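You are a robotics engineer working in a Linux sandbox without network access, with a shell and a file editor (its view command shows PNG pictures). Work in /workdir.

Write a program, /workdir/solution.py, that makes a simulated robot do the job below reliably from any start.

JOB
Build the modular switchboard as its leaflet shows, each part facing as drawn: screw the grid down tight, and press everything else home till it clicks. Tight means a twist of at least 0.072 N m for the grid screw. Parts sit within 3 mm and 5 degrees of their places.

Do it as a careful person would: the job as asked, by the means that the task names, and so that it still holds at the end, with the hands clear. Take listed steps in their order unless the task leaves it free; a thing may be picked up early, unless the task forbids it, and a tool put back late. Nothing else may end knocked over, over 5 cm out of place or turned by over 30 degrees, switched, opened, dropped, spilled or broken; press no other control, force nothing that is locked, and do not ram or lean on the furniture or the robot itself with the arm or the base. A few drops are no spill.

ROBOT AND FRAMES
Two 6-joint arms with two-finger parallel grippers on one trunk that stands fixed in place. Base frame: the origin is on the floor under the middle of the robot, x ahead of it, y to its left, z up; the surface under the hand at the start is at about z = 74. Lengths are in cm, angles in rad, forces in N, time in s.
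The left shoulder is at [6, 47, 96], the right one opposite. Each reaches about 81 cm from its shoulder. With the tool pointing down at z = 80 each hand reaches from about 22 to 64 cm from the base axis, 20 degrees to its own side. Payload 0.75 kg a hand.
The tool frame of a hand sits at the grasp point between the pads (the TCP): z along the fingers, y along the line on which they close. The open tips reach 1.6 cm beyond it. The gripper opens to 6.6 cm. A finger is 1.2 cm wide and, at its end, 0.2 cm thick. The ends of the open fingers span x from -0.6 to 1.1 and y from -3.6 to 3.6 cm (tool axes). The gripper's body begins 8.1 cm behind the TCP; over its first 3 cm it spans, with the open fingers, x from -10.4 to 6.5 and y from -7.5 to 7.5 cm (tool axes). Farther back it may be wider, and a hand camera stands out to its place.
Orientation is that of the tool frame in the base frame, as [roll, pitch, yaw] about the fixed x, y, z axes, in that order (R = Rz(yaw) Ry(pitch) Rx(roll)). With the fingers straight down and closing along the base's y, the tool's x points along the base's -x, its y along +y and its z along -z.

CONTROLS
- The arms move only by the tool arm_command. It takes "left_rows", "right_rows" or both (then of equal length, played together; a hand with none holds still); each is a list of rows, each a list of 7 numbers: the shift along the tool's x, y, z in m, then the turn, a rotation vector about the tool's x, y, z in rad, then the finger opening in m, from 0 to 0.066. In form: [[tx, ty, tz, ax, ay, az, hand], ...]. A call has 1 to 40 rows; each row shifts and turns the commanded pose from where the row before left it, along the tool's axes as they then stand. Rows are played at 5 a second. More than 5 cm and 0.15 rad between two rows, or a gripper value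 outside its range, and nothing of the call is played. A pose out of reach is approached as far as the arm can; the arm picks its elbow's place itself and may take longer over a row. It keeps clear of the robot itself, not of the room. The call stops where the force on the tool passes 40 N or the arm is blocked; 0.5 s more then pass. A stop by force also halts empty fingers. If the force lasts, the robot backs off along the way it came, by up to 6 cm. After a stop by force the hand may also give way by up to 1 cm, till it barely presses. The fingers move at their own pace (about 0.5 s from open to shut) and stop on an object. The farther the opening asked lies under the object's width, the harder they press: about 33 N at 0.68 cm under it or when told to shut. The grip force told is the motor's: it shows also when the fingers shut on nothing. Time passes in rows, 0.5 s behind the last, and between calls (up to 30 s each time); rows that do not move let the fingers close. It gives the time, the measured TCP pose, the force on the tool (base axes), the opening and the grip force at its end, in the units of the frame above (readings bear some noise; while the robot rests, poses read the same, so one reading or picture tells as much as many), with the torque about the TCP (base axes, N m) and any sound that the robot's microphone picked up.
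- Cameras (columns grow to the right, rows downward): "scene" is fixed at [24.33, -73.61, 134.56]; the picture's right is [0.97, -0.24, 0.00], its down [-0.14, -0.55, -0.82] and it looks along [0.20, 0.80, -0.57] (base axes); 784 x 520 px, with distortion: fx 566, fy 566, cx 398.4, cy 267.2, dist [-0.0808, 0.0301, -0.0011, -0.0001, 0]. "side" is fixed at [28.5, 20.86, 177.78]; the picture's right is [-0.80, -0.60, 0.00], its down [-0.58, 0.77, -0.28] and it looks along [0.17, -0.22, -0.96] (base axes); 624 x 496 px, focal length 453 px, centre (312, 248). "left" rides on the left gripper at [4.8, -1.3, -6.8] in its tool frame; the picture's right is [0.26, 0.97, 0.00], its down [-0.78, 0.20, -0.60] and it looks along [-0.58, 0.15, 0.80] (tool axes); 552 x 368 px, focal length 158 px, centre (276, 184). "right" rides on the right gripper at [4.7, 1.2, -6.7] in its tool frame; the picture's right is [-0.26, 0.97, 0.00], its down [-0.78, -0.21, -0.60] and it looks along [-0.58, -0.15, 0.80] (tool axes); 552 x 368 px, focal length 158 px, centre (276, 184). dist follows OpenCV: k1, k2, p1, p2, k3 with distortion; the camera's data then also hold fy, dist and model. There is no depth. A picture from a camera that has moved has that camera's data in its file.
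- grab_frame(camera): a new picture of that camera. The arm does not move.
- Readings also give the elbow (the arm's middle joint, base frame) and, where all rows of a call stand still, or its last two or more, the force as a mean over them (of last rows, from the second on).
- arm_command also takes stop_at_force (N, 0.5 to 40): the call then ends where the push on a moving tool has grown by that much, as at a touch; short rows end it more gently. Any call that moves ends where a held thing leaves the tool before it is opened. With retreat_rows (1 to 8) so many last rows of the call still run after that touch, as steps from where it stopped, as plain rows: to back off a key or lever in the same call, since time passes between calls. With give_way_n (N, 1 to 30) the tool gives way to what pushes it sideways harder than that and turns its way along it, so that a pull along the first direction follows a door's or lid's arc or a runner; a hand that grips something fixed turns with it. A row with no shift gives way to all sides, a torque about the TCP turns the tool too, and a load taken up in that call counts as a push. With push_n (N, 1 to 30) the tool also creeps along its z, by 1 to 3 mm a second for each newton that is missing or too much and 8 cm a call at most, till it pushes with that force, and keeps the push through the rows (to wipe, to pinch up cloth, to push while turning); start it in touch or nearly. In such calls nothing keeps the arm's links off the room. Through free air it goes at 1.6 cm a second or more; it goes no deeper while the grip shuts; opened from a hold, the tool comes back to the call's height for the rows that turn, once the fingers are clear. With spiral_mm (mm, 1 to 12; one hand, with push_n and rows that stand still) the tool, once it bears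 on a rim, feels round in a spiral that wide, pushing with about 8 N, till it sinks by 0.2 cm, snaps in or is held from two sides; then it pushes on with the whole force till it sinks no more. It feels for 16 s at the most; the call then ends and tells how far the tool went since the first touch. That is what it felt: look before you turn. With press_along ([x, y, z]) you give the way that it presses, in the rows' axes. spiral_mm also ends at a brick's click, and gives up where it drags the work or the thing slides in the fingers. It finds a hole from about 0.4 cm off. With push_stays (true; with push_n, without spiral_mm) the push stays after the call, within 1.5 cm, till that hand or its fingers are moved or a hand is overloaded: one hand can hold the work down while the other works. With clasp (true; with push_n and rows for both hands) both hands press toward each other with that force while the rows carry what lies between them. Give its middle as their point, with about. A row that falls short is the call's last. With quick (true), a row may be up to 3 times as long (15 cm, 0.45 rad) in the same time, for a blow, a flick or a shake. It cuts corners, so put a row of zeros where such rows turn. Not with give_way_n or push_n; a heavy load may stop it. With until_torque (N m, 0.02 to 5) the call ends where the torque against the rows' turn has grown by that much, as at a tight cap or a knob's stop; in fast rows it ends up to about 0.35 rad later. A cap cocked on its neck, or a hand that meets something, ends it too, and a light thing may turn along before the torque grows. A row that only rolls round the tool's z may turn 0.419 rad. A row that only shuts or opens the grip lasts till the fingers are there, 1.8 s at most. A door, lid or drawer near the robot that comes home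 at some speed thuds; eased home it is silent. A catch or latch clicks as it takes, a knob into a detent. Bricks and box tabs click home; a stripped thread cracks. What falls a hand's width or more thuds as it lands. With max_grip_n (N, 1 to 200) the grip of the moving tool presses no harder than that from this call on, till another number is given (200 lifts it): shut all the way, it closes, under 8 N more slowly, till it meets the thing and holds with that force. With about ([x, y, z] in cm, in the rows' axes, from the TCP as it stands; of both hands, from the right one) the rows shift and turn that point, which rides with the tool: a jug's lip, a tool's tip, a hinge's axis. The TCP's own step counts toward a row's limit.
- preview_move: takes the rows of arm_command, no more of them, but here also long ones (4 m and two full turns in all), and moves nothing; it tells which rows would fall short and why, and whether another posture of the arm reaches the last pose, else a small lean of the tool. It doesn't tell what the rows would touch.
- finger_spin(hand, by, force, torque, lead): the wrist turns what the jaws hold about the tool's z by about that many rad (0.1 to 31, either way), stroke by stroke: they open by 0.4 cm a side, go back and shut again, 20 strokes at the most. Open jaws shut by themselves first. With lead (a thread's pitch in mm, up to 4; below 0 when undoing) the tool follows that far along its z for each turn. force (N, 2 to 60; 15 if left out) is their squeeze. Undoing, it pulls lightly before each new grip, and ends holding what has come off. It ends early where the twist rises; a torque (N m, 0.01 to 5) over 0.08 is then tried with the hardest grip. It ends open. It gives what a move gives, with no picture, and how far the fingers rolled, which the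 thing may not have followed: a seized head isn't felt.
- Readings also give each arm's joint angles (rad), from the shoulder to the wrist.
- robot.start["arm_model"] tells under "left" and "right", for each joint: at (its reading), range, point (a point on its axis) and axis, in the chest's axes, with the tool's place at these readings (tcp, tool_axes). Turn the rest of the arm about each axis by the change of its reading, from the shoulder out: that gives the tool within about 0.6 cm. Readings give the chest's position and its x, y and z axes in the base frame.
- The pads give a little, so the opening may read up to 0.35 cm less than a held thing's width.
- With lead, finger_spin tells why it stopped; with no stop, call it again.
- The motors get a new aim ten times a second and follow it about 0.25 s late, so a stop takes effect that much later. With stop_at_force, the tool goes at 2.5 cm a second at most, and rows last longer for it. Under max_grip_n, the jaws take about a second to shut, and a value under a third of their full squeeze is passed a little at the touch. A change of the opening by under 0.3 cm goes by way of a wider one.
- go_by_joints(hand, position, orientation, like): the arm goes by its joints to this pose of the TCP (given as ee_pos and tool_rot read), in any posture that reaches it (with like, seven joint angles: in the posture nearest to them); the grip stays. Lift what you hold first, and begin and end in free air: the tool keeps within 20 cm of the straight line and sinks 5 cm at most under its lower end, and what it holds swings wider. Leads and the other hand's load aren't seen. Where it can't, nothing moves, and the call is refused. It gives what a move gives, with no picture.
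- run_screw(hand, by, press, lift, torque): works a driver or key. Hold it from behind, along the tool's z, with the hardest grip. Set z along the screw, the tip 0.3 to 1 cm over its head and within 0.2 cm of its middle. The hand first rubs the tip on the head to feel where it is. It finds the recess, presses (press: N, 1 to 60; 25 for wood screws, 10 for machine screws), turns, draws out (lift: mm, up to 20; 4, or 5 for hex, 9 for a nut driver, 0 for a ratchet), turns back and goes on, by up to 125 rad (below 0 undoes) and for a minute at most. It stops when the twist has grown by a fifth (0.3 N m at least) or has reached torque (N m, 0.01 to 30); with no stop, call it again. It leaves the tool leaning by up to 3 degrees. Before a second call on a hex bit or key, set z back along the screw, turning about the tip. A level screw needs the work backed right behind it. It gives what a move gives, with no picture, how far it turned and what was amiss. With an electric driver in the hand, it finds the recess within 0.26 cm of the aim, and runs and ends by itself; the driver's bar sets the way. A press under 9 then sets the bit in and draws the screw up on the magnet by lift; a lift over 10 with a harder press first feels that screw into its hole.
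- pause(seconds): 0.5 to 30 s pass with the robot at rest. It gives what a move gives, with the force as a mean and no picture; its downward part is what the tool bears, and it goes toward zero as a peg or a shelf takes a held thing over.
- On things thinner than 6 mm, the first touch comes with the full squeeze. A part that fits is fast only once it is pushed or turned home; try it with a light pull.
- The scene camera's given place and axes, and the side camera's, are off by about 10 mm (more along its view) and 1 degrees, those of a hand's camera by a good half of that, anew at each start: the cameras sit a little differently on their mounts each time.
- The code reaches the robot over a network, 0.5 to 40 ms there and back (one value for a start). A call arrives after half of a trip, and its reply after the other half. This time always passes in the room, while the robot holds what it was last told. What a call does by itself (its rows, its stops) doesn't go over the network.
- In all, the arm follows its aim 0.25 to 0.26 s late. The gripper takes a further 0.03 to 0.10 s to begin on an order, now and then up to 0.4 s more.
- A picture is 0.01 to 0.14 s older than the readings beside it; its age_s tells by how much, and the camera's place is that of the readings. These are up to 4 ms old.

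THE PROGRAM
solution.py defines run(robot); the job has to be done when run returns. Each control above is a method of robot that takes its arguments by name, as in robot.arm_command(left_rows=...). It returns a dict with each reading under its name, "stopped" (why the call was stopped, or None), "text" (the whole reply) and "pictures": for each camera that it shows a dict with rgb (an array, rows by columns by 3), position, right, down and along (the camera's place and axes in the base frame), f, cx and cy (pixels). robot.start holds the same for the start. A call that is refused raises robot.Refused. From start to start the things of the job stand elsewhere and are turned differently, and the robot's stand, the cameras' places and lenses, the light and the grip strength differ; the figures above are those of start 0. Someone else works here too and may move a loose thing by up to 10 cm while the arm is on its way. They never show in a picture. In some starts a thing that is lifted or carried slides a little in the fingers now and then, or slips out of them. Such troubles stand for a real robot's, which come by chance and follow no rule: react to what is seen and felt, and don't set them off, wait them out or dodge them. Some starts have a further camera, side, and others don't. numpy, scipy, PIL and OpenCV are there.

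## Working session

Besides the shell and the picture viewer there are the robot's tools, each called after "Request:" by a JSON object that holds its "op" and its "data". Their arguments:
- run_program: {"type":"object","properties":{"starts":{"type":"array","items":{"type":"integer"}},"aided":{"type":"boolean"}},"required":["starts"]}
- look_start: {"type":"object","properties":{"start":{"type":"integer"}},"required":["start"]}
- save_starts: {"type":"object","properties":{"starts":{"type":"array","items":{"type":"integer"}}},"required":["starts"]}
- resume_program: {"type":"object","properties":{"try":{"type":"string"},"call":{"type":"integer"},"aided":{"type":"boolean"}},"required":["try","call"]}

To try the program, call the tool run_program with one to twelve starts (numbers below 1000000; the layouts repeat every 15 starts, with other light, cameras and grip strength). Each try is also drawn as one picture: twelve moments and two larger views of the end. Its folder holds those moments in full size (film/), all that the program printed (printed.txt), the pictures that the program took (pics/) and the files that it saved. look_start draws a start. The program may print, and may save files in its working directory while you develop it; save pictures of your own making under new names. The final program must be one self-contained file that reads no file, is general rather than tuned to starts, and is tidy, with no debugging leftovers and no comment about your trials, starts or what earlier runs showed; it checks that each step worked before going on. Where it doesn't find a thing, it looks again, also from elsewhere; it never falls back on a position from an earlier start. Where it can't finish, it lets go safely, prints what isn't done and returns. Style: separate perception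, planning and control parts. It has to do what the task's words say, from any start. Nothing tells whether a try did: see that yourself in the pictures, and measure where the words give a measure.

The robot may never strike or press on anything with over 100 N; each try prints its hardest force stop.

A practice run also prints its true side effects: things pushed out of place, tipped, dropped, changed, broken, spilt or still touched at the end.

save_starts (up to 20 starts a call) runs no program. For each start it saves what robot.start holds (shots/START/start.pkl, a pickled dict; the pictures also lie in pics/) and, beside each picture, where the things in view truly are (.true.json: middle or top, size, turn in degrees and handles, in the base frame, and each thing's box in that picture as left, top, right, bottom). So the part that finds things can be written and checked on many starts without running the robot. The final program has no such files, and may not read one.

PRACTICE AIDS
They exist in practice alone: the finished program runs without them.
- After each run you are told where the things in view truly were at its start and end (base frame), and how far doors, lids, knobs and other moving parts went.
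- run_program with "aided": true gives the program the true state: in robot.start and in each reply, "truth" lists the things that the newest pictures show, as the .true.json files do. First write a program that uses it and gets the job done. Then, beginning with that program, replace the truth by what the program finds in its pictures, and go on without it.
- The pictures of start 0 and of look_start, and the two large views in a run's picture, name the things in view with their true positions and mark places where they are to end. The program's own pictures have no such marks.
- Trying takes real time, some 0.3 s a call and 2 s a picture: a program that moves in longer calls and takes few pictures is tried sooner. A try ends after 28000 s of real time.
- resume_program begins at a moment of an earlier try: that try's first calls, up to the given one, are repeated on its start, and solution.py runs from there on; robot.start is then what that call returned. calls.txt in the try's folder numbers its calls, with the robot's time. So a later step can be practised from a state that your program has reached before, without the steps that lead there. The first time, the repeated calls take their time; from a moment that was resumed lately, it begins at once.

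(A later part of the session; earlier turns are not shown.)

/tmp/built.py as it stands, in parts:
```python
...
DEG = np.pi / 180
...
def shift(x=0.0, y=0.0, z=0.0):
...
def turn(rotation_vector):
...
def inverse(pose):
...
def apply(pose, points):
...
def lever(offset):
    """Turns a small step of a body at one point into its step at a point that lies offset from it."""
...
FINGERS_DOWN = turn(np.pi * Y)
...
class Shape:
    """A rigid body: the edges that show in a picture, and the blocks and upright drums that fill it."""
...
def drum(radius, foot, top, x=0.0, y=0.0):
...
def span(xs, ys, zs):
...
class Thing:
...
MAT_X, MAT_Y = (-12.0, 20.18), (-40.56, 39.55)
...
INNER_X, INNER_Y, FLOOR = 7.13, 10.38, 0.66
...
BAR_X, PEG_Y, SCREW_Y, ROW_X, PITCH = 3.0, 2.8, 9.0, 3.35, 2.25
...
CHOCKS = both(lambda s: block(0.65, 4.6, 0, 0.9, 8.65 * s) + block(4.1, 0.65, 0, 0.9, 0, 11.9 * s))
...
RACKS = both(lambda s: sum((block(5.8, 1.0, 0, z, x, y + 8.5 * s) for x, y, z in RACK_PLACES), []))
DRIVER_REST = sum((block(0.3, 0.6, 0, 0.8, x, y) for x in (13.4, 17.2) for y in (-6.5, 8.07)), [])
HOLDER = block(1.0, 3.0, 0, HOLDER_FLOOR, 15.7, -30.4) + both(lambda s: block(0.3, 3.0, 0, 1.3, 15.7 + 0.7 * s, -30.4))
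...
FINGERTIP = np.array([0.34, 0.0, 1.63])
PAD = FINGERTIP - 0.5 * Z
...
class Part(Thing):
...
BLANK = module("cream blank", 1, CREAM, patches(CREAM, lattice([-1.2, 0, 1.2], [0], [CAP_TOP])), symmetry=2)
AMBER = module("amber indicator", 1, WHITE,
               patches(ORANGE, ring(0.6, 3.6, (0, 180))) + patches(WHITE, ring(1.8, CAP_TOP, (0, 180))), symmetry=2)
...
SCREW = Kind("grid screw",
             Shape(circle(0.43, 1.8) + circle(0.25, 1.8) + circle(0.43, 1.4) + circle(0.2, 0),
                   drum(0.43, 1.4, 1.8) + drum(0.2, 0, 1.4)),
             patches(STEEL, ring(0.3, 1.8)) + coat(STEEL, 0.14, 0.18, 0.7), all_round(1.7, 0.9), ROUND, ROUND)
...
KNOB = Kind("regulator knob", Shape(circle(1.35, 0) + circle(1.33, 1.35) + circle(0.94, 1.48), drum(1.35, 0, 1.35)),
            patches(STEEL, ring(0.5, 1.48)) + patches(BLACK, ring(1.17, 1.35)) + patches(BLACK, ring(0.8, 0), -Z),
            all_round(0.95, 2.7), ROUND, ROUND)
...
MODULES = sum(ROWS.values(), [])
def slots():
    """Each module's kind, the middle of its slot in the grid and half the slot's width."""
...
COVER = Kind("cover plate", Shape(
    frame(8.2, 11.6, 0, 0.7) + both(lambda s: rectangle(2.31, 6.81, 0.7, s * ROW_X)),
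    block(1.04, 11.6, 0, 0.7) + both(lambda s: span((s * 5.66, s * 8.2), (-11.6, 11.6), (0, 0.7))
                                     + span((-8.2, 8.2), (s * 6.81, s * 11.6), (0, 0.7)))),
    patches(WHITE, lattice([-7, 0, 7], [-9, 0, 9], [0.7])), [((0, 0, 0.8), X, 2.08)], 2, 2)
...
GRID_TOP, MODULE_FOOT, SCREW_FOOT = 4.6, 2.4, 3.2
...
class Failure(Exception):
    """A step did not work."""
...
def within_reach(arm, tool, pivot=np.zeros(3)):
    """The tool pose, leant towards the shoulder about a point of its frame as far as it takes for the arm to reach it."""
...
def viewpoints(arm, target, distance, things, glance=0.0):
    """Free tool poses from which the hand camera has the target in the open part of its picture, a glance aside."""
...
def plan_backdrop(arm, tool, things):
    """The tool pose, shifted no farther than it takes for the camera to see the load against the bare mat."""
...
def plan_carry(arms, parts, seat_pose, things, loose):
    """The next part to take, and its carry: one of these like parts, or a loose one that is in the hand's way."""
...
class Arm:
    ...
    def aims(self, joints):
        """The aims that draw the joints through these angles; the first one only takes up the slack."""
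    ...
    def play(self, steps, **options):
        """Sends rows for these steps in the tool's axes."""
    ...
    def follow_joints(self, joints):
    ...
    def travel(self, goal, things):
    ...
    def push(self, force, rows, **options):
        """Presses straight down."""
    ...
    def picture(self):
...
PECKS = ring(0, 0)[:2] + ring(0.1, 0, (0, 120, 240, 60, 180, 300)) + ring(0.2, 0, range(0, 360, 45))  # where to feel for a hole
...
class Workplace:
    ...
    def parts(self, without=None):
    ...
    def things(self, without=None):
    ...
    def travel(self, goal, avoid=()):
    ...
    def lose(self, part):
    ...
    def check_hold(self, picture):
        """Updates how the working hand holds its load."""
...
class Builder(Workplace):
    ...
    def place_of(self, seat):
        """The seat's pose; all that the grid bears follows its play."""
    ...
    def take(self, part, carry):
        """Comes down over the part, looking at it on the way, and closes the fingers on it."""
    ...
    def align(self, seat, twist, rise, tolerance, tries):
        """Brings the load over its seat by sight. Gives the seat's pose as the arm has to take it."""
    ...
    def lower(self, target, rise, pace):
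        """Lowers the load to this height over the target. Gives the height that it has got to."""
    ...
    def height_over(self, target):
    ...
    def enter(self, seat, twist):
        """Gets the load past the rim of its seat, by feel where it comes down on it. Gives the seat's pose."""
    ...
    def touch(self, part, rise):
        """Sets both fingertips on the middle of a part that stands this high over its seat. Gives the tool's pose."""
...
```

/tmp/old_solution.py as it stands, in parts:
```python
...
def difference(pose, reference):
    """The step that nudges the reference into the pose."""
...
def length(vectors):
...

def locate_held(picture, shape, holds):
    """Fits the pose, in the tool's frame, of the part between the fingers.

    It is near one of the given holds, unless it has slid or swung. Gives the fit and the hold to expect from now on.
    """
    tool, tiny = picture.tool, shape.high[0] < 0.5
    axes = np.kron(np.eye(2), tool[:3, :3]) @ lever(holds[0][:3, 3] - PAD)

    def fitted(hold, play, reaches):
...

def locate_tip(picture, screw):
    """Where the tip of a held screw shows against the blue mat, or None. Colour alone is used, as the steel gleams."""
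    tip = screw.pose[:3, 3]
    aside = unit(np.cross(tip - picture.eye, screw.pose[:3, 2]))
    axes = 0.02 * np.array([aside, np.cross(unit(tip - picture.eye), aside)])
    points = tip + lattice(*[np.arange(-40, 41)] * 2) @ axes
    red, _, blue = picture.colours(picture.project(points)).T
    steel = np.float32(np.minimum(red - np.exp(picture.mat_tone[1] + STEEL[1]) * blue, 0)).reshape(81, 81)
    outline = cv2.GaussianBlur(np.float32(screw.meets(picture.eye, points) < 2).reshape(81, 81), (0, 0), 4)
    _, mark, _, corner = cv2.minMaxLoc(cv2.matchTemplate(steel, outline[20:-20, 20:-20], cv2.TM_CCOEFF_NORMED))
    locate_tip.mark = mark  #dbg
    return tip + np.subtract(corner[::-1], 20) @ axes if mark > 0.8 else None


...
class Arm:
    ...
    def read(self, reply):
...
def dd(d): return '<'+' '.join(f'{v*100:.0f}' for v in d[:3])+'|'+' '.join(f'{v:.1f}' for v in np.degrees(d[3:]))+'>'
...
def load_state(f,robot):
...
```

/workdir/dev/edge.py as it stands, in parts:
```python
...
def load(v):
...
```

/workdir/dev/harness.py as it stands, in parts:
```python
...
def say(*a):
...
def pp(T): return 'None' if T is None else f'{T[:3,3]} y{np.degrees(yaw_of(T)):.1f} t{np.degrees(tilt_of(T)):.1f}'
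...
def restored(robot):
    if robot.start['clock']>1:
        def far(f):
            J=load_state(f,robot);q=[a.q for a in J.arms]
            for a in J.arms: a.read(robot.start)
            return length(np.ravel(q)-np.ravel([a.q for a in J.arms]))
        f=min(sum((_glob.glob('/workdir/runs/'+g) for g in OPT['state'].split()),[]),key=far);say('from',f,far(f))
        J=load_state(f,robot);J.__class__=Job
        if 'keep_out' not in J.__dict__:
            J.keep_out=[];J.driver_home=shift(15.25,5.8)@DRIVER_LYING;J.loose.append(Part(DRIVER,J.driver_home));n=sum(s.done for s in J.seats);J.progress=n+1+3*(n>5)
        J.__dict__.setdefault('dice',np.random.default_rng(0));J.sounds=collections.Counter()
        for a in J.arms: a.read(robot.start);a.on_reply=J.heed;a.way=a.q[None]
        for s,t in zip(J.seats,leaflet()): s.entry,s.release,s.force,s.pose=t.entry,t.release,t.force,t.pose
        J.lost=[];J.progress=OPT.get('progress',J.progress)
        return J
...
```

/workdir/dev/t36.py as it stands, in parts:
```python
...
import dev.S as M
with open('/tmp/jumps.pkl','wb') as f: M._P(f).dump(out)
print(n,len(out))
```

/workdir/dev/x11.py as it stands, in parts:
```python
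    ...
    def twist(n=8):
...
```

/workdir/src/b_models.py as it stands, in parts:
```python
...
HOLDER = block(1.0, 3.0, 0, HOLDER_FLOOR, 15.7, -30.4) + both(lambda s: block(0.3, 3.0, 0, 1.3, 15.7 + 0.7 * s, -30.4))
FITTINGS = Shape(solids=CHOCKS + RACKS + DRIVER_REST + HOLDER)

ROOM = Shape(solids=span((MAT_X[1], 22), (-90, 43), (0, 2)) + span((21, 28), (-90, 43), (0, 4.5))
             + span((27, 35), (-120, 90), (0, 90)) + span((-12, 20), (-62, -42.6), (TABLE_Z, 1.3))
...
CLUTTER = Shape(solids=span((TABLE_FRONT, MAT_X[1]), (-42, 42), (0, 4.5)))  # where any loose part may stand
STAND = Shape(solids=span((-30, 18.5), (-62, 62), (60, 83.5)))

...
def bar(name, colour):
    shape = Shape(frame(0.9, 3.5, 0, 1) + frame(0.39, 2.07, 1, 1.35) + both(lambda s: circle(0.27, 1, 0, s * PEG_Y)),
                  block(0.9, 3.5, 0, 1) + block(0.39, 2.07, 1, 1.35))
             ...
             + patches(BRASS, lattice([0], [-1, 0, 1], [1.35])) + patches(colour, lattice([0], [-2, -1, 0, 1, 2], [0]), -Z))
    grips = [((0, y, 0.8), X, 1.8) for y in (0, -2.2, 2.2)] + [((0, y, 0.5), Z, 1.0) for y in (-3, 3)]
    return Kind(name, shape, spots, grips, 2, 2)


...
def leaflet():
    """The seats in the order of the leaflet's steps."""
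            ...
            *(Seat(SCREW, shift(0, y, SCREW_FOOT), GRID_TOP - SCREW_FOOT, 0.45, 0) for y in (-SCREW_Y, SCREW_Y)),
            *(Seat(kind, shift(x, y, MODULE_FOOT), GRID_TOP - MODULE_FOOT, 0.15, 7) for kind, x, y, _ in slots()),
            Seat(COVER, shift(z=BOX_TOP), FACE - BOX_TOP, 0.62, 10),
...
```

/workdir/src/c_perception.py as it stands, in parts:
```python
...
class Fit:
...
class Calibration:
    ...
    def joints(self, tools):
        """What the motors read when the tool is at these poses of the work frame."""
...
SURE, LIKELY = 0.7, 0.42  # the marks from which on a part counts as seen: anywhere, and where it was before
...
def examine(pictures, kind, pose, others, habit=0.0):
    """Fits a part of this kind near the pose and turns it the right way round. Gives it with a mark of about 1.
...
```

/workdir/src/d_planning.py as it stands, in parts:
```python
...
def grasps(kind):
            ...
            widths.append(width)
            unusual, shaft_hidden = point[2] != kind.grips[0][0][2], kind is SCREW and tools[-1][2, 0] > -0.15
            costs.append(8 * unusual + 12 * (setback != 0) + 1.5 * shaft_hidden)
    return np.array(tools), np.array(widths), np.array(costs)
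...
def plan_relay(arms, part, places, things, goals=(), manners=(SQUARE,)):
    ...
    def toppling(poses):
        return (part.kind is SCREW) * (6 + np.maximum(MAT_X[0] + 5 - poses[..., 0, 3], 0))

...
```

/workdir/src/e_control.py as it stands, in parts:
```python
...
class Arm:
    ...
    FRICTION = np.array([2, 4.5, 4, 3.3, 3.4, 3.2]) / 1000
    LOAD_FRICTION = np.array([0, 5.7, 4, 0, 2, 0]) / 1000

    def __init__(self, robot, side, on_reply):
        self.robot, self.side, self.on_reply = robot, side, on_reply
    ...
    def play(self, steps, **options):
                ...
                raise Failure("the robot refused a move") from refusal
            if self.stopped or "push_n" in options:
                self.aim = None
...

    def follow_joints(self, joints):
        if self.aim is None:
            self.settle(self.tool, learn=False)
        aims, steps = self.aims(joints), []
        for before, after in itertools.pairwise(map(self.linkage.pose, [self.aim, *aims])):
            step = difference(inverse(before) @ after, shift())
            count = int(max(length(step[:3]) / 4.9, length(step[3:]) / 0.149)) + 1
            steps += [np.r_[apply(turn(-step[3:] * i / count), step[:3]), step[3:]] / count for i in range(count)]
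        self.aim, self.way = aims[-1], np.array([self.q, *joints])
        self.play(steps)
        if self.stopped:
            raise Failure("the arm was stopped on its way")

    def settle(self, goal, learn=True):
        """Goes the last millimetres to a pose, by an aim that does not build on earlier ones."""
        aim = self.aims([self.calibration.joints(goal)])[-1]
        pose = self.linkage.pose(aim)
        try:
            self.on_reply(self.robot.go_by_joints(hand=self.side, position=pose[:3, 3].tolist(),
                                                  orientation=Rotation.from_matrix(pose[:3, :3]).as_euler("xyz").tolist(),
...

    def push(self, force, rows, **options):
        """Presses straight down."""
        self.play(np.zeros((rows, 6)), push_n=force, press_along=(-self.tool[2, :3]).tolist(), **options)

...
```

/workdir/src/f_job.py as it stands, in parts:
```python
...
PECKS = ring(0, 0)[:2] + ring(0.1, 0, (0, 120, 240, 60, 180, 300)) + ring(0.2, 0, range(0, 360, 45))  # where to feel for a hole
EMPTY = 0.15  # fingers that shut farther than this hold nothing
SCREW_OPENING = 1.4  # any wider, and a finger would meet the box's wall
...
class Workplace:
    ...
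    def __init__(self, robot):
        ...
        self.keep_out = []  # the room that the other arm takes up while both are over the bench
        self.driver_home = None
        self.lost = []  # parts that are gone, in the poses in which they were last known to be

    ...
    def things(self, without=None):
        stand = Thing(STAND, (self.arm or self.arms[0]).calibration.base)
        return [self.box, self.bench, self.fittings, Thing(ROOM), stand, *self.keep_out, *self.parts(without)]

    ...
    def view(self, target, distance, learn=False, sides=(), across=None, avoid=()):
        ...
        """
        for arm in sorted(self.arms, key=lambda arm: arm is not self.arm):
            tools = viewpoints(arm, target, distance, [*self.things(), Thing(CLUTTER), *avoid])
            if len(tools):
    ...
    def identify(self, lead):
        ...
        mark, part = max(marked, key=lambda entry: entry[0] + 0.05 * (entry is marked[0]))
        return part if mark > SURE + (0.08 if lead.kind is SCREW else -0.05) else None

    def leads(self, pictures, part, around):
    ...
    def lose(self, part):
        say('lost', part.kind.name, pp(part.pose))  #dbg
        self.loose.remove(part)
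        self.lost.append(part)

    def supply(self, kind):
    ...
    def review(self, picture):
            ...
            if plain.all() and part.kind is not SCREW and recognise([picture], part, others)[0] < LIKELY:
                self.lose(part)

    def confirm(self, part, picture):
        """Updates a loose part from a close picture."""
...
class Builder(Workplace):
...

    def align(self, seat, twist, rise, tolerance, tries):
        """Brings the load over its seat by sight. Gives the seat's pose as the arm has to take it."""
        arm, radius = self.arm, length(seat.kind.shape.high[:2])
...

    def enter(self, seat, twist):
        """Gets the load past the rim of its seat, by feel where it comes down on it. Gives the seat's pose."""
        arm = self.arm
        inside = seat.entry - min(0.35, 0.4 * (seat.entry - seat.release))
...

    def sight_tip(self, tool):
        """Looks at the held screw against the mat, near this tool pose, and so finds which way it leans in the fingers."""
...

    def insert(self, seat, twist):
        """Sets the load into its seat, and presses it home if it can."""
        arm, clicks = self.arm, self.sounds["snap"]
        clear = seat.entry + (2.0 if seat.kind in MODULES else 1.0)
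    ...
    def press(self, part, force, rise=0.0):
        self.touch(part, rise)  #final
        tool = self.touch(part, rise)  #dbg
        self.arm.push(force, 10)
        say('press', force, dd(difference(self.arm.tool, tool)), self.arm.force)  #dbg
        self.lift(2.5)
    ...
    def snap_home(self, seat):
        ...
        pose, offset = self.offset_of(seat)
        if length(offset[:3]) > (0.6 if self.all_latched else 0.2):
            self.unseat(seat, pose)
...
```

```bash
cd /workdir && cp /tmp/a.py /tmp/cmp.py; cat > /tmp/a.py <<'E'
from dev.ed import sub
sub('c','''    levels: np.ndarray  # sought and contrast again, of the edges that run level in the picture
''','''    level: float  # the mean contrast of the edges that run level in the picture
''')
sub('c','np.array([level.sum(), level @ contrasts]))','level @ contrasts / (level.sum() + 1))')
sub('c','''        telling = fit.levels[1] / max(fit.levels[0], still.levels[0], 1)  # a slide goes up or down in the picture
        return (fit.contrast / max(fit.sought, still.sought, 1) + telling) / 2 - odds
''','''        odds += max(still.level - fit.level, 0)  # it is the level edges that a slide between the fingers would move
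        return fit.contrast / max(fit.sought, still.sought, 1) - odds
''')
E
python3 - < /tmp/a.py; python3 dev/build.py; sed -i 's/i%3 and/i%3 and k is not DRIVER and/' /tmp/cmp.py; python3 - < /tmp/cmp.py; cat > /tmp/a.py <<'E'
from dev.S import *
import dev.S as M
src=open('/tmp/old_solution.py').read();G=dict(vars(M));exec(src[src.index('def locate_held'):src.index('def locate_tip')],G);old=G['locate_held']
for run,i,k,holds,pur,p in load_state('/tmp/jumps.pkl',None):
    p.rgb=np.float32(p.rgb);a=old(p,k.shape,holds)[0];b=locate_held(p,k.shape,holds)[0]
    if length(difference(a.pose,b.pose)[:3])>.12: print('J',run[-2:],i,k.name[:9],'%.2f'%a.share,dd(difference(a.pose,holds[-1])),'-> %.2f'%b.share,dd(difference(b.pose,holds[-1])))
E
python3 - < /tmp/a.py
```

```text
3134 lines
63 1127 amber ind 0.91 <59 -4 9|0.3 11.2 -0.5> -> 0.71 <2 -3 -2|0.3 0.2 -0.4>
63 1464 amber ind 0.74 <-3 0 1|0.3 -0.4 0.3> -> 0.81 <-9 -5 -8|0.6 -1.7 -0.2>
63 1467 amber ind 0.87 <-3 -3 6|0.3 -0.5 -0.4> -> 0.91 <-10 -5 -7|0.4 -2.1 -0.3>
68 675 screwdriv 0.80 <24 3 -73|-0.0 0.9 0.2> -> 0.84 <12 3 -53|-0.1 0.2 0.1>
68 695 screwdriv 0.76 <2 17 1|-0.3 -1.3 0.7> -> 0.78 <-1 16 25|-0.3 -2.1 0.7>
68 1074 screwdriv 0.89 <-76 -29 138|0.3 -4.9 -0.8> -> 0.91 <-90 -27 154|0.1 -5.8 -0.8>
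68 1710 white roc 0.91 <52 -3 -48|0.5 13.5 0.0> -> 0.93 <34 0 -42|0.1 9.7 0.0>
294 157.66002321243286
J 68 1231 white roc 0.84 <41 -1 -12|-0.1 12.3 -0.1> -> 0.71 <4 0 -3|0.3 0.6 0.1>
```

```bash
cd /workdir && cat > /tmp/a.py <<'E'
from dev.ed import sub
sub('c','''    level: float  # the mean contrast of the edges that run level in the picture
''','')
sub('c','''        local, planes, depths, strengths, level = [], [], [], [], []
''','''        local, planes, depths, strengths = [], [], [], []
''')
sub('c','''                level.append(normals[:, 1] ** 2)
        local, planes, depths, strengths, level = map(np.concatenate, (local, planes, depths, strengths, level))
''','''        local, planes, depths, strengths = map(np.concatenate, (local, planes, depths, strengths))
''')
sub('c','''    found = int(((abs(misses) < 1) & (strengths > 3)).sum())
...
class Calibration''','''    contrast = strengths / (strengths + 10) @ np.exp(-0.5 * (misses / 0.8) ** 2)
    return Fit(pose, information, len(misses), int(((abs(misses) < 1) & (strengths > 3)).sum()), contrast)


class Calibration''')
sub('c','''        odds += max(still.level - fit.level, 0)  # it is the level edges that a slide between the fingers would move
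''','')
E
python3 - < /tmp/a.py; sed -n '/^def examine/,/^def find_parts/p;/^def ground_under/,/^def strange/p;/^def find_fallen/,/^def locate_held/p' src/c_perception.py | grep -v '^$'
```

```text
def examine(pictures, kind, pose, others, habit=0.0):
    """Fits a part of this kind near the pose and turns it the right way round. Gives it with a mark of about 1.
    The habit is by how much another way round must look better than the given one.
    """
    pictures = nearest_pictures(pictures, Thing(kind.shape, pose), 6)
    turns = kind.turns(kind.outlines)[:kind.outlines // kind.symmetry]
    if min(colour_miss(pictures, Part(kind, pose @ t), others) for t in turns) > 0.66:
        return 0.0, None
    tilt = 0.01 if tilt_of(pose) < 0.05 or kind is DRIVER else 0.1
    scale = pictures[0].focal / length(pictures[0].eye - pose[:3, 3])
    reaches = [reach for reach in (9, 6, 4) if reach < scale * (0.3 + 0.04 * kind.shape.radius)] + [3, 2]
    about_foot = lever(-HANDLE * pose[:3, 2] * (kind is DRIVER))
    covariance = about_foot @ spread(0.3, 0.3, 0.04 + tilt, tilt, tilt, 0.1) @ about_foot.T
    fits = [locate(pictures, Thing(kind.shape, pose @ shift(z=along)), covariance, reaches, others)
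            for along in ((0, 0.8, -0.8, 1.6) if kind is DRIVER else (0,))]
    pose = max(fits, key=lambda fit: fit.share).pose
    unhidden = sum(len(edge_points(picture, Thing(kind.shape, pose), [])[0]) for picture in pictures)
    marked = []
    for t in turns:
        fit = locate(pictures, Thing(kind.shape, pose @ t), covariance / 4, [2], others)
        part = Part(kind, fit.pose)
        part.evidence = FACING_SIGNS[kind](pictures, part, others) if kind in FACING_SIGNS and tilt_of(pose) < 0.5 else 0.0
        marked.append((fit.found / max(fit.sought + 3, 0.75 * unhidden) + 0.25 - colour_miss(pictures, part, others), part))
    return max(marked, key=lambda entry: entry[0] + 0.1 * entry[1].evidence + habit * (entry is marked[0]))
def recognise(pictures, part, others):
    """Looks for a known part within a few millimetres of its pose. Gives a mark, and the part as it is seen."""
    best = 0.0, None
    for x, y in ((0, 0), (0, 0.5), (0, -0.5), (0.5, 0), (-0.5, 0)):
        mark, seen = examine(pictures, part.kind, shift(x, y) @ part.pose, others, habit=0.1)
        if mark > best[0] + 0.04:
            best = mark, seen
        if best[0] > 0.95:
            break
    return best
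def overlap(part, others):
    core = apply(part.pose, (part.shape.surface() + part.shape.surface().mean(0)) / 2)
    return any(other.distance(core).min() < 0 or part.distance(apply(other.pose, other.shape.centres)).min() < 0
               for other in others)
def can_rest(part, things):
    """Whether something bears the part, and nothing else takes up its room."""
    footprint = apply(part.pose, part.shape.surface())
    footprint[:, 2] = footprint[:, 2].min()
    return min(thing.distance(footprint).min() for thing in things) < 0.3 and not overlap(part, things)
def find_parts(pictures, kinds, areas, things):
def ground_under(points, things):
    """The points, set down from high above onto the things."""
    sky, low = 1e5 * Z, points * [1, 1, 0] + TABLE_Z * Z
    fractions = np.minimum(np.min([thing.meets(sky, low) for thing in things], 0), 1)
    return sky + fractions[:, None] * (low - sky)
def rested(kind, pose, things):
    """The pose, set level on what bears it if it is nearly so."""
    for rest in (shift(), *lying_poses(kind)[:1]):
        if abs(tilt_of(pose) - tilt_of(rest)) < 0.4 / kind.shape.radius:
            hinge = unit(np.cross(Z, pose[:3, 2])) * (tilt_of(rest) - tilt_of(pose))
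            level = nudged(pose @ shift(*kind.shape.middle), np.r_[0, 0, 0, hinge]) @ shift(*-kind.shape.middle)
            feet = apply(level, kind.shape.edges[:, 0])
            gap = (feet - ground_under(feet, things))[:, 2].min()
            if abs(gap) < 0.4 and not kind.plate:
                return shift(z=-gap) @ level
    return pose
def strange_edges(picture, things, width):
def find_fallen(pictures, kind, around, reach, things):
    """Looks for a part that lies anyhow within reach of a point. Gives the best mark, and the part as it is seen."""
    tried, marked = [], [(0.0, None)]
    for _, pose in guess_fallen(pictures, kind, around, reach, things):
        corners, guess = apply(pose, kind.shape.corners()), Thing(kind.shape, pose)
        nearest = nearest_pictures(pictures, guess, 4)
        if nearest and all(length(corners - other).mean() > 0.6 * np.sqrt(kind.shape.radius) for other in tried):
            tried.append(corners)
            fit = locate(nearest, guess, spread(0.4, 0.4, 0.4, 0.15, 0.15, 0.15), (7, 5, 4, 3), things)
            if fit.share > 0.45 and can_rest(Thing(kind.shape, fit.pose), things):
                marked.append(examine(pictures, kind, rested(kind, fit.pose, things), things))
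            if len(tried) == 25 or marked[-1][0] > 0.95:
                break
    find_fallen.marked = marked  #dbg
    return max(marked, key=lambda entry: entry[0])
def specks(picture, points, window):
    """How much the picture, at a lattice of points, stands out from the ground within a window of them."""
    rgb = picture.colours(picture.project(points))
    change = np.log((rgb + 8) / (cv2.medianBlur(np.uint8(rgb), window) + 8.0)) @ TONES
    return np.float32(np.clip(length(change * [1, 1.5, 1.5]) - 0.08, 0, 0.5) * picture.shows(points))
def match_screw(pictures, point, things):
    """Fits a screw's silhouette to the specks near a point. Gives a mark of about 1, and the screw as it is seen."""
    cell, offsets, views = 0.08, lattice(*[np.linspace(-0.8, 0.8, 17)] * 3), []
    for picture in pictures:
        if picture.shows(point[None])[0] and not picture.blocked(point[None], things)[0]:
            across = unit(np.cross(point - picture.eye, X))
            axes = np.array([across, unit(np.cross(point - picture.eye, across))])
            patch = specks(picture, point + cell * lattice(*[range(-40, 41)] * 2).reshape(81, 81, 2) @ axes, 27)
            views.append((axes, patch, tuple(np.round(offsets @ axes.T / cell + 20).astype(int).T)))
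    if len(views) < 2:
        return 0.0, None
    drums = [np.array(circle(r, z - h) + circle(r, z + h))[:, 0] for _, _, z, r, _, h, _ in SCREW.shape.solids]
    marked = []
    for rotation in tumbles(SCREW, 0.17):
        pose, marks = rotation @ shift(*-SCREW.shape.middle), 0
        for axes, patch, places in views:
            figure = np.zeros((41, 41), np.float32)
            for rims in drums:
                cv2.fillConvexPoly(figure, cv2.convexHull(np.int32(apply(pose, rims) @ axes[::-1].T / cell + 20.5)), 1)
            match = cv2.matchTemplate(patch, cv2.GaussianBlur(figure, (0, 0), 1.3), cv2.TM_CCOEFF_NORMED)
            marks = marks + (0.3 * match + 0.7 * cv2.dilate(match, np.ones((5, 5))))[places] / len(views)
        marked.append((marks.max(), shift(*point + offsets[marks.argmax()]) @ pose))
    mark, pose = max(marked, key=lambda entry: entry[0])
    return mark, Part(SCREW, rested(SCREW, pose, things))
def find_screws(pictures, around, reach, things):
    """Looks for screws that lie anyhow within reach of a point. Gives the likeliest ones, each after its mark."""
    axis = np.arange(-reach - 2, reach + 2, 0.2)
    points = ground_under(lattice(around[0] + axis, around[1] + axis, [0]), things) + 0.35 * Z
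    total, weights = 0, 0.3
    for picture in pictures:
        weight = picture.shows(points) * ~picture.blocked(points, things) * (15 / length(points - picture.eye)) ** 2
        total, weights = total + weight * specks(picture, points.reshape(len(axis), -1, 3), 11).ravel(), weights + weight
    total = (total / weights).reshape(len(axis), -1)
    alone = cv2.GaussianBlur(total, (0, 0), 2) - 2 * cv2.GaussianBlur(total, (0, 0), 6)
    peaks = np.flatnonzero(alone == cv2.dilate(alone, np.ones((11, 11))))
    peaks = peaks[abs(points[peaks, :2] - around[:2]).max(1) < reach]
    peaks = peaks[np.argsort(-alone.ravel()[peaks])[:6]]
    find_screws.peaks = points[peaks], alone.ravel()[peaks]  #dbg
    return sorted((match_screw(pictures, point, things) for point in points[peaks]), key=lambda entry: -entry[0])
def locate_held(picture, shape, holds):
```

```bash
cd /workdir && cat > /tmp/a.py <<'E'
from dev.ed import sub
# control
sub('e','''    LOAD_FRICTION = np.array([0, 5.7, 4, 0, 2, 0]) / 1000
''','''    LOAD_FRICTION = np.array([0, 5.7, 4, 0, 2, 0]) / 1000
    STIFFNESS = np.array([4, 4, 4, 1, 4, 1]) * 10_000  # in N cm for each rad
''')
sub('e','''            if self.stopped or "push_n" in options:''','''            if self.stopped:''')
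sub('e','''    def follow_joints(self, joints):
...
    def settle(''','''    def follow_joints(self, joints):
        self.way = np.array([self.q, *joints])
        self.steer(self.aims(joints))

    def steer(self, aims):
        """Gives the motors these aims, one in each row."""
        if self.aim is None:
            self.settle(self.tool, learn=False)
        steps = []
        for before, after in itertools.pairwise(map(self.linkage.pose, [self.aim, *aims])):
            step = difference(inverse(before) @ after, shift())
            count = int(max(length(step[:3]) / 4.9, length(step[3:]) / 0.149)) + 1
            steps += [np.r_[apply(turn(-step[3:] * i / count), step[:3]), step[3:]] / count for i in range(count)]
        self.aim = aims[-1]
        self.play(steps)
        if self.stopped:
            raise Failure("the arm was stopped on its way")

    def settle(''')
sub('e','''    def push(self, force, rows, **options):
...
    def roll(''','''    def push(self, goal, force):
        """Presses down towards a pose, and lets up. Each joint is aimed ahead by what it yields, so nothing is dragged."""
        pose, motion = self.linkage.motion(self.q)
        bend = force * (lever(pose[:3, :3] @ PAD) @ motion)[2] / self.STIFFNESS
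        self.steer(self.aims([self.calibration.joints(goal)])[-1] - np.outer([0, 0, 0.25, 0.5, 0.75, 1, 1, 1, 1, 0.5, 0], bend))

    def roll(''')
# job
sub('f','''    def align(self, seat, twist, rise, tolerance, tries):
        """Brings the load over its seat by sight. Gives the seat's pose as the arm has to take it."""''','''    def align(self, seat, twist, rise, tolerance, tries):
        """Brings the load over its seat by sight, turned or shifted by the twist. Gives that pose as the arm has to take it."""''')
sub('f','''    def enter(self, seat, twist):
...
    def sight_tip(''','''    def sight_tip(''')
sub('f','''    def insert(self, seat, twist):
...
    def bring(''','''    def enter(self, seat, target):
        """Lowers the load, gently at first, past the rim of its seat. Tells whether it has gone in."""
        arm, depth = self.arm, min(0.7, seat.entry - seat.release + 0.05)
        if self.lower(target, seat.entry - 0.33, 0.06) > seat.entry - 0.11:
            return False
        if seat.kind in (COVER, KNOB):
            return True
        lag = self.lower(target, seat.entry - depth, 0.06) - (seat.entry - depth)
        if lag > 0.14 and seat.kind in MODULES:  # it may have caught on the rim and swung in the fingers
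            pose, holds = arm.load.pose, arm.holds
            self.check_hold(arm.picture())
            say('swung', dd(difference(arm.load.pose, pose)))  #dbg
            if length(difference(arm.load.pose, pose)[3:]) > 3 * DEG:
                return False
            arm.load.pose, arm.holds = pose, holds
        return lag < 0.38

    def push_in(self, seat, target):
        """Lowers a load that is past the rim as far as the fingers may go, and pushes. Tells whether it is nearly home."""
        arm, clicks = self.arm, self.sounds["snap"]
        aside = shift(y=-0.08 * (seat.kind in MODULES))  # keeps a module's cap off its neighbour's
        for _ in range(3):
            target = aside @ target
            if self.lower(target, seat.release - 0.05, 0.1) < 0.95:
                break
            self.lower(aside @ target, 1.5, 0.1)
        else:
            return False
        for factor in (1, 1.6):
            if seat.force and self.sounds["snap"] == clicks and (factor == 1 or self.height_over(target) > 0.35):
                arm.push(shift(z=self.height_over(target) - 0.3) @ target @ inverse(arm.load.pose), factor * seat.force)
                say('push', dd(difference(arm.tool @ arm.load.pose, target)), arm.force)  #dbg
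        return self.sounds["snap"] > clicks or self.height_over(target) < 0.7

    def insert(self, seat, twist):
        """Sets the load into its seat, and presses it home if it can. A plate may be left hanging on the rim."""
        arm, clear = self.arm, seat.entry + (2.0 if seat.kind in MODULES else 1.0)
        self.travel(within_reach(arm, shift(z=clear) @ self.place_of(seat) @ twist @ inverse(arm.load.pose)))
        self.align(seat, twist, clear, 0.15, 3)
        for attempt, spot in enumerate(PECKS):
            target = self.align(seat, shift(*spot) @ twist, seat.entry + 0.42, 0.05, 3)
            entered = self.enter(seat, target)
            if (entered or attempt > 1) if seat.kind.plate else entered and self.push_in(seat, target):
                return
            blocked = self.height_over(target) > seat.entry + 0.35
            self.lower(target, seat.entry + 0.42 + 1.5 * blocked, 0.15)
            if blocked:
                break
        raise Failure(f"the {seat.kind.name} does not go into its seat")

    def bring(''')
sub('f','''        self.touch(part, rise)  #final
        tool = self.touch(part, rise)  #dbg
        self.arm.push(force, 10)
''','''        tool = self.touch(part, rise)
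        self.arm.push(shift(z=-0.15) @ tool, min(force, HARDEST))
''')
sub('f','''EMPTY = 0.15''','''HARDEST = 28  # in N: no part is pressed any harder
EMPTY = 0.15''')
sub('f','''(0.6 if self.all_latched else 0.2):''','''(0.6 if self.all_latched else 0.3):''')
sub('b','''GRID_TOP - MODULE_FOOT, 0.15, 7) for kind, x, y, _ in slots()),''','''GRID_TOP - MODULE_FOOT, 0.15, 15 if kind in (AMBER, BLANK) else 8)
              for kind, x, y, _ in slots()),''')
# bars
sub('b','''    grips = [((0, y, 0.8), X, 1.8) for y in (0, -2.2, 2.2)] + [((0, y, 0.5), Z, 1.0) for y in (-3, 3)]
''','''    grips = ([((0, y, 0.8), X, 1.8) for y in (0, -2.2, 2.2)] + [((0, y, 0.5), Z, 1.0) for y in (-3, 3)]
             + [((0, y, 1.6), X, 0.78) for y in (0, -1.3, 1.3)])
''')
sub('b','''FITTINGS = Shape(solids=CHOCKS + RACKS + DRIVER_REST + HOLDER)

ROOM = Shape(solids=span((MAT_X[1], 22), (-90, 43), (0, 2))''','''PEGS = sum((drum(0.25, FLOOR, FLOOR + 0.8, x, y) for x in (-BAR_X, BAR_X) for y in (-PEG_Y, PEG_Y)), [])
FITTINGS = Shape(solids=CHOCKS + RACKS + DRIVER_REST + HOLDER + PEGS)

ROOM = Shape(solids=span((MAT_X[1] - 0.2, 22), (-90, 43), (0, 2.1))''')
sub('d','''costs.append(8 * unusual + 12 * (setback != 0) + 1.5 * shaft_hidden)''','''wobbly = 6 * (width < 0.8) + 3 * (kind in MODULES and width < 3)
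            costs.append(8 * unusual + 12 * (setback != 0) + 1.5 * shaft_hidden + wobbly)''')
sub('d','''(part.kind is SCREW) * (6 + np.maximum''','''(part.kind is SCREW) * (10 + np.maximum''')
sub('f','''        self.driver_home = None
''','''        self.snags = []  # the room under fingertips that were held up on their way down to a part
        self.driver_home = None
''')
sub('f','''Thing(ROOM), stand, *self.keep_out, *self.parts(without)]''','''Thing(ROOM), stand, *self.keep_out, *self.snags, *self.parts(without)]''')
sub('f','''            self.lose(part)
            raise Failure(f"something keeps''','''            tips = apply(arm.tool, FINGERTIP + np.outer([-1, 1], Y) * (arm.width / 2 + 0.2))
            self.snags += [Thing(SNAG, shift(*tip)) for tip in tips]
            self.lose(part)
            raise Failure(f"something keeps''')
sub('f','''        self.loose.remove(part)
        slip =''','''        self.loose.remove(part)
        self.snags.clear()
        slip =''')
sub('f','''                self.lose(part)
                raise Failure(f"no hand can take''','''                self.lose(part)
                self.snags.clear()
                raise Failure(f"no hand can take''')
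sub('b','''STAND = Shape(''','''SNAG = Shape(solids=drum(0.3, -1.5, 0.1))
STAND = Shape(''')
# search
sub('f','''        for arm in sorted(self.arms, key=lambda arm: arm is not self.arm):
            tools = viewpoints(arm, target, distance, [''','''        for farther, arm in itertools.product((0, 1.5, 3, 5), sorted(self.arms, key=lambda arm: arm is not self.arm)):
            tools = viewpoints(arm, target, distance + farther, [''')
sub('f','''        return part if mark > SURE + (0.08 if lead.kind is SCREW else -0.05) else None
''','''        if mark < SURE + (0.08 if lead.kind is SCREW else -0.05):
            return None
        rivals = {seat.kind for seat in self.seats if np.allclose(seat.kind.shape.high[:2], part.shape.high[:2])}
        return part if all(examine(pictures, kind, part.pose, things)[0] < mark + 0.06 for kind in rivals - {part.kind}) else None
''')
E
python3 - < /tmp/a.py; sed -i "s/J.lost=\[\];J.progress/J.lost=[];J.snags=[];J.progress/" dev/harness.py; python3 dev/build.py; cat > /tmp/a.py <<'E'
from dev.S import *
import time
for run,k in (('064_start64',2),('064_start60',1),('064_start71',2),('064_start60',10),('064_start63',10),('064_start67',5),('064_start62',5)):
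    J=load_state(f'runs/{run}/state{k}.pkl',None);J.snags=[];seat=J.seats[k-1-4*(k>6)];t=time.time()
    part,c=plan_carry(J.arms,[p for p in J.loose if p.kind is seat.kind],shift(z=seat.release)@J.place_of(seat),J.things(),J.loose)
    print(run,k,part.kind.name,round(c.cost,1),c.final,c.width,pp(part.pose@c.take@FINGERS_DOWN),c.then and (c.then.width,pp(c.then.goal@inverse(c.then.held)@FINGERS_DOWN)),round(time.time()-t,1))
    if part.kind is SCREW and c.final:
        c.arm.load=Part(SCREW,c.held);J.arm=c.arm;c.arm.width=c.arm.opening=.8;tool=within_reach(c.arm,shift(z=3.4)@c.goal@inverse(c.held));t=time.time();print(plan_backdrop(c.arm,tool,J.things())[:3,3]-tool[:3,3],time.time()-t)
E
python3 - < /tmp/a.py
```

```text
3169 lines
064_start64 2 green earth bar 22.2 True 0.78 [ 18.51 -32.18   2.71] y-91.3 t5.9 None 21.7
064_start60 1 blue neutral bar 17.3 False 1.8 [ 12.9  -24.3    2.05] y70.1 t17.9 None 13.4
064_start71 2 white rocker switch 8.0 False 2.22 [ -4.6  -34.41   4.16] y173.7 t0.5 None 8.6
064_start60 10 amber indicator 17.7 False 2.22 [ 15.   -38.     4.18] y-0.0 t12.0 (np.float64(4.5), '[3.38 6.33 6.56] y-89.9 t48.0') 14.9
064_start63 10 amber indicator 7.7 False 4.5 [ -9.98 -21.4    4.17] y20.6 t0.1 (np.float64(4.5), '[3.38 5.61 6.73] y-90.3 t18.0') 3.7
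064_start67 5 grid screw 19.1 False 0.9 [ 13.49 -31.51   2.87] y0.0 t12.0 (np.float64(0.9), '[-0.    8.9   6.53] y-90.0 t12.0') 8.8
Traceback (most recent call last):
  File "<stdin>", line 6, in <module>
ValueError: matmul: Input operand 1 does not have enough dimensions (has 0, gufunc core with signature (n?,k),(k,m?)->(n?,m?) requires 1)
```

```bash
cd /workdir && ls && wc -l src/*.py && cp -r src bak/src_067 && python3 dev/build.py clock=3100 fails=7 && python3 -c "import ast;ast.parse(open('solution.py').read())" && ls runs | tail -5
```

```text
bak
dev
pics
runs
shots
solution.py
src
start0
v
   155 src/a_geometry.py
   408 src/b_models.py
   784 src/c_perception.py
   450 src/d_planning.py
   181 src/e_control.py
  1067 src/f_job.py
  3045 total
3174 lines
064_start71
064_start72
064_start74
065_start72
066_start72
```

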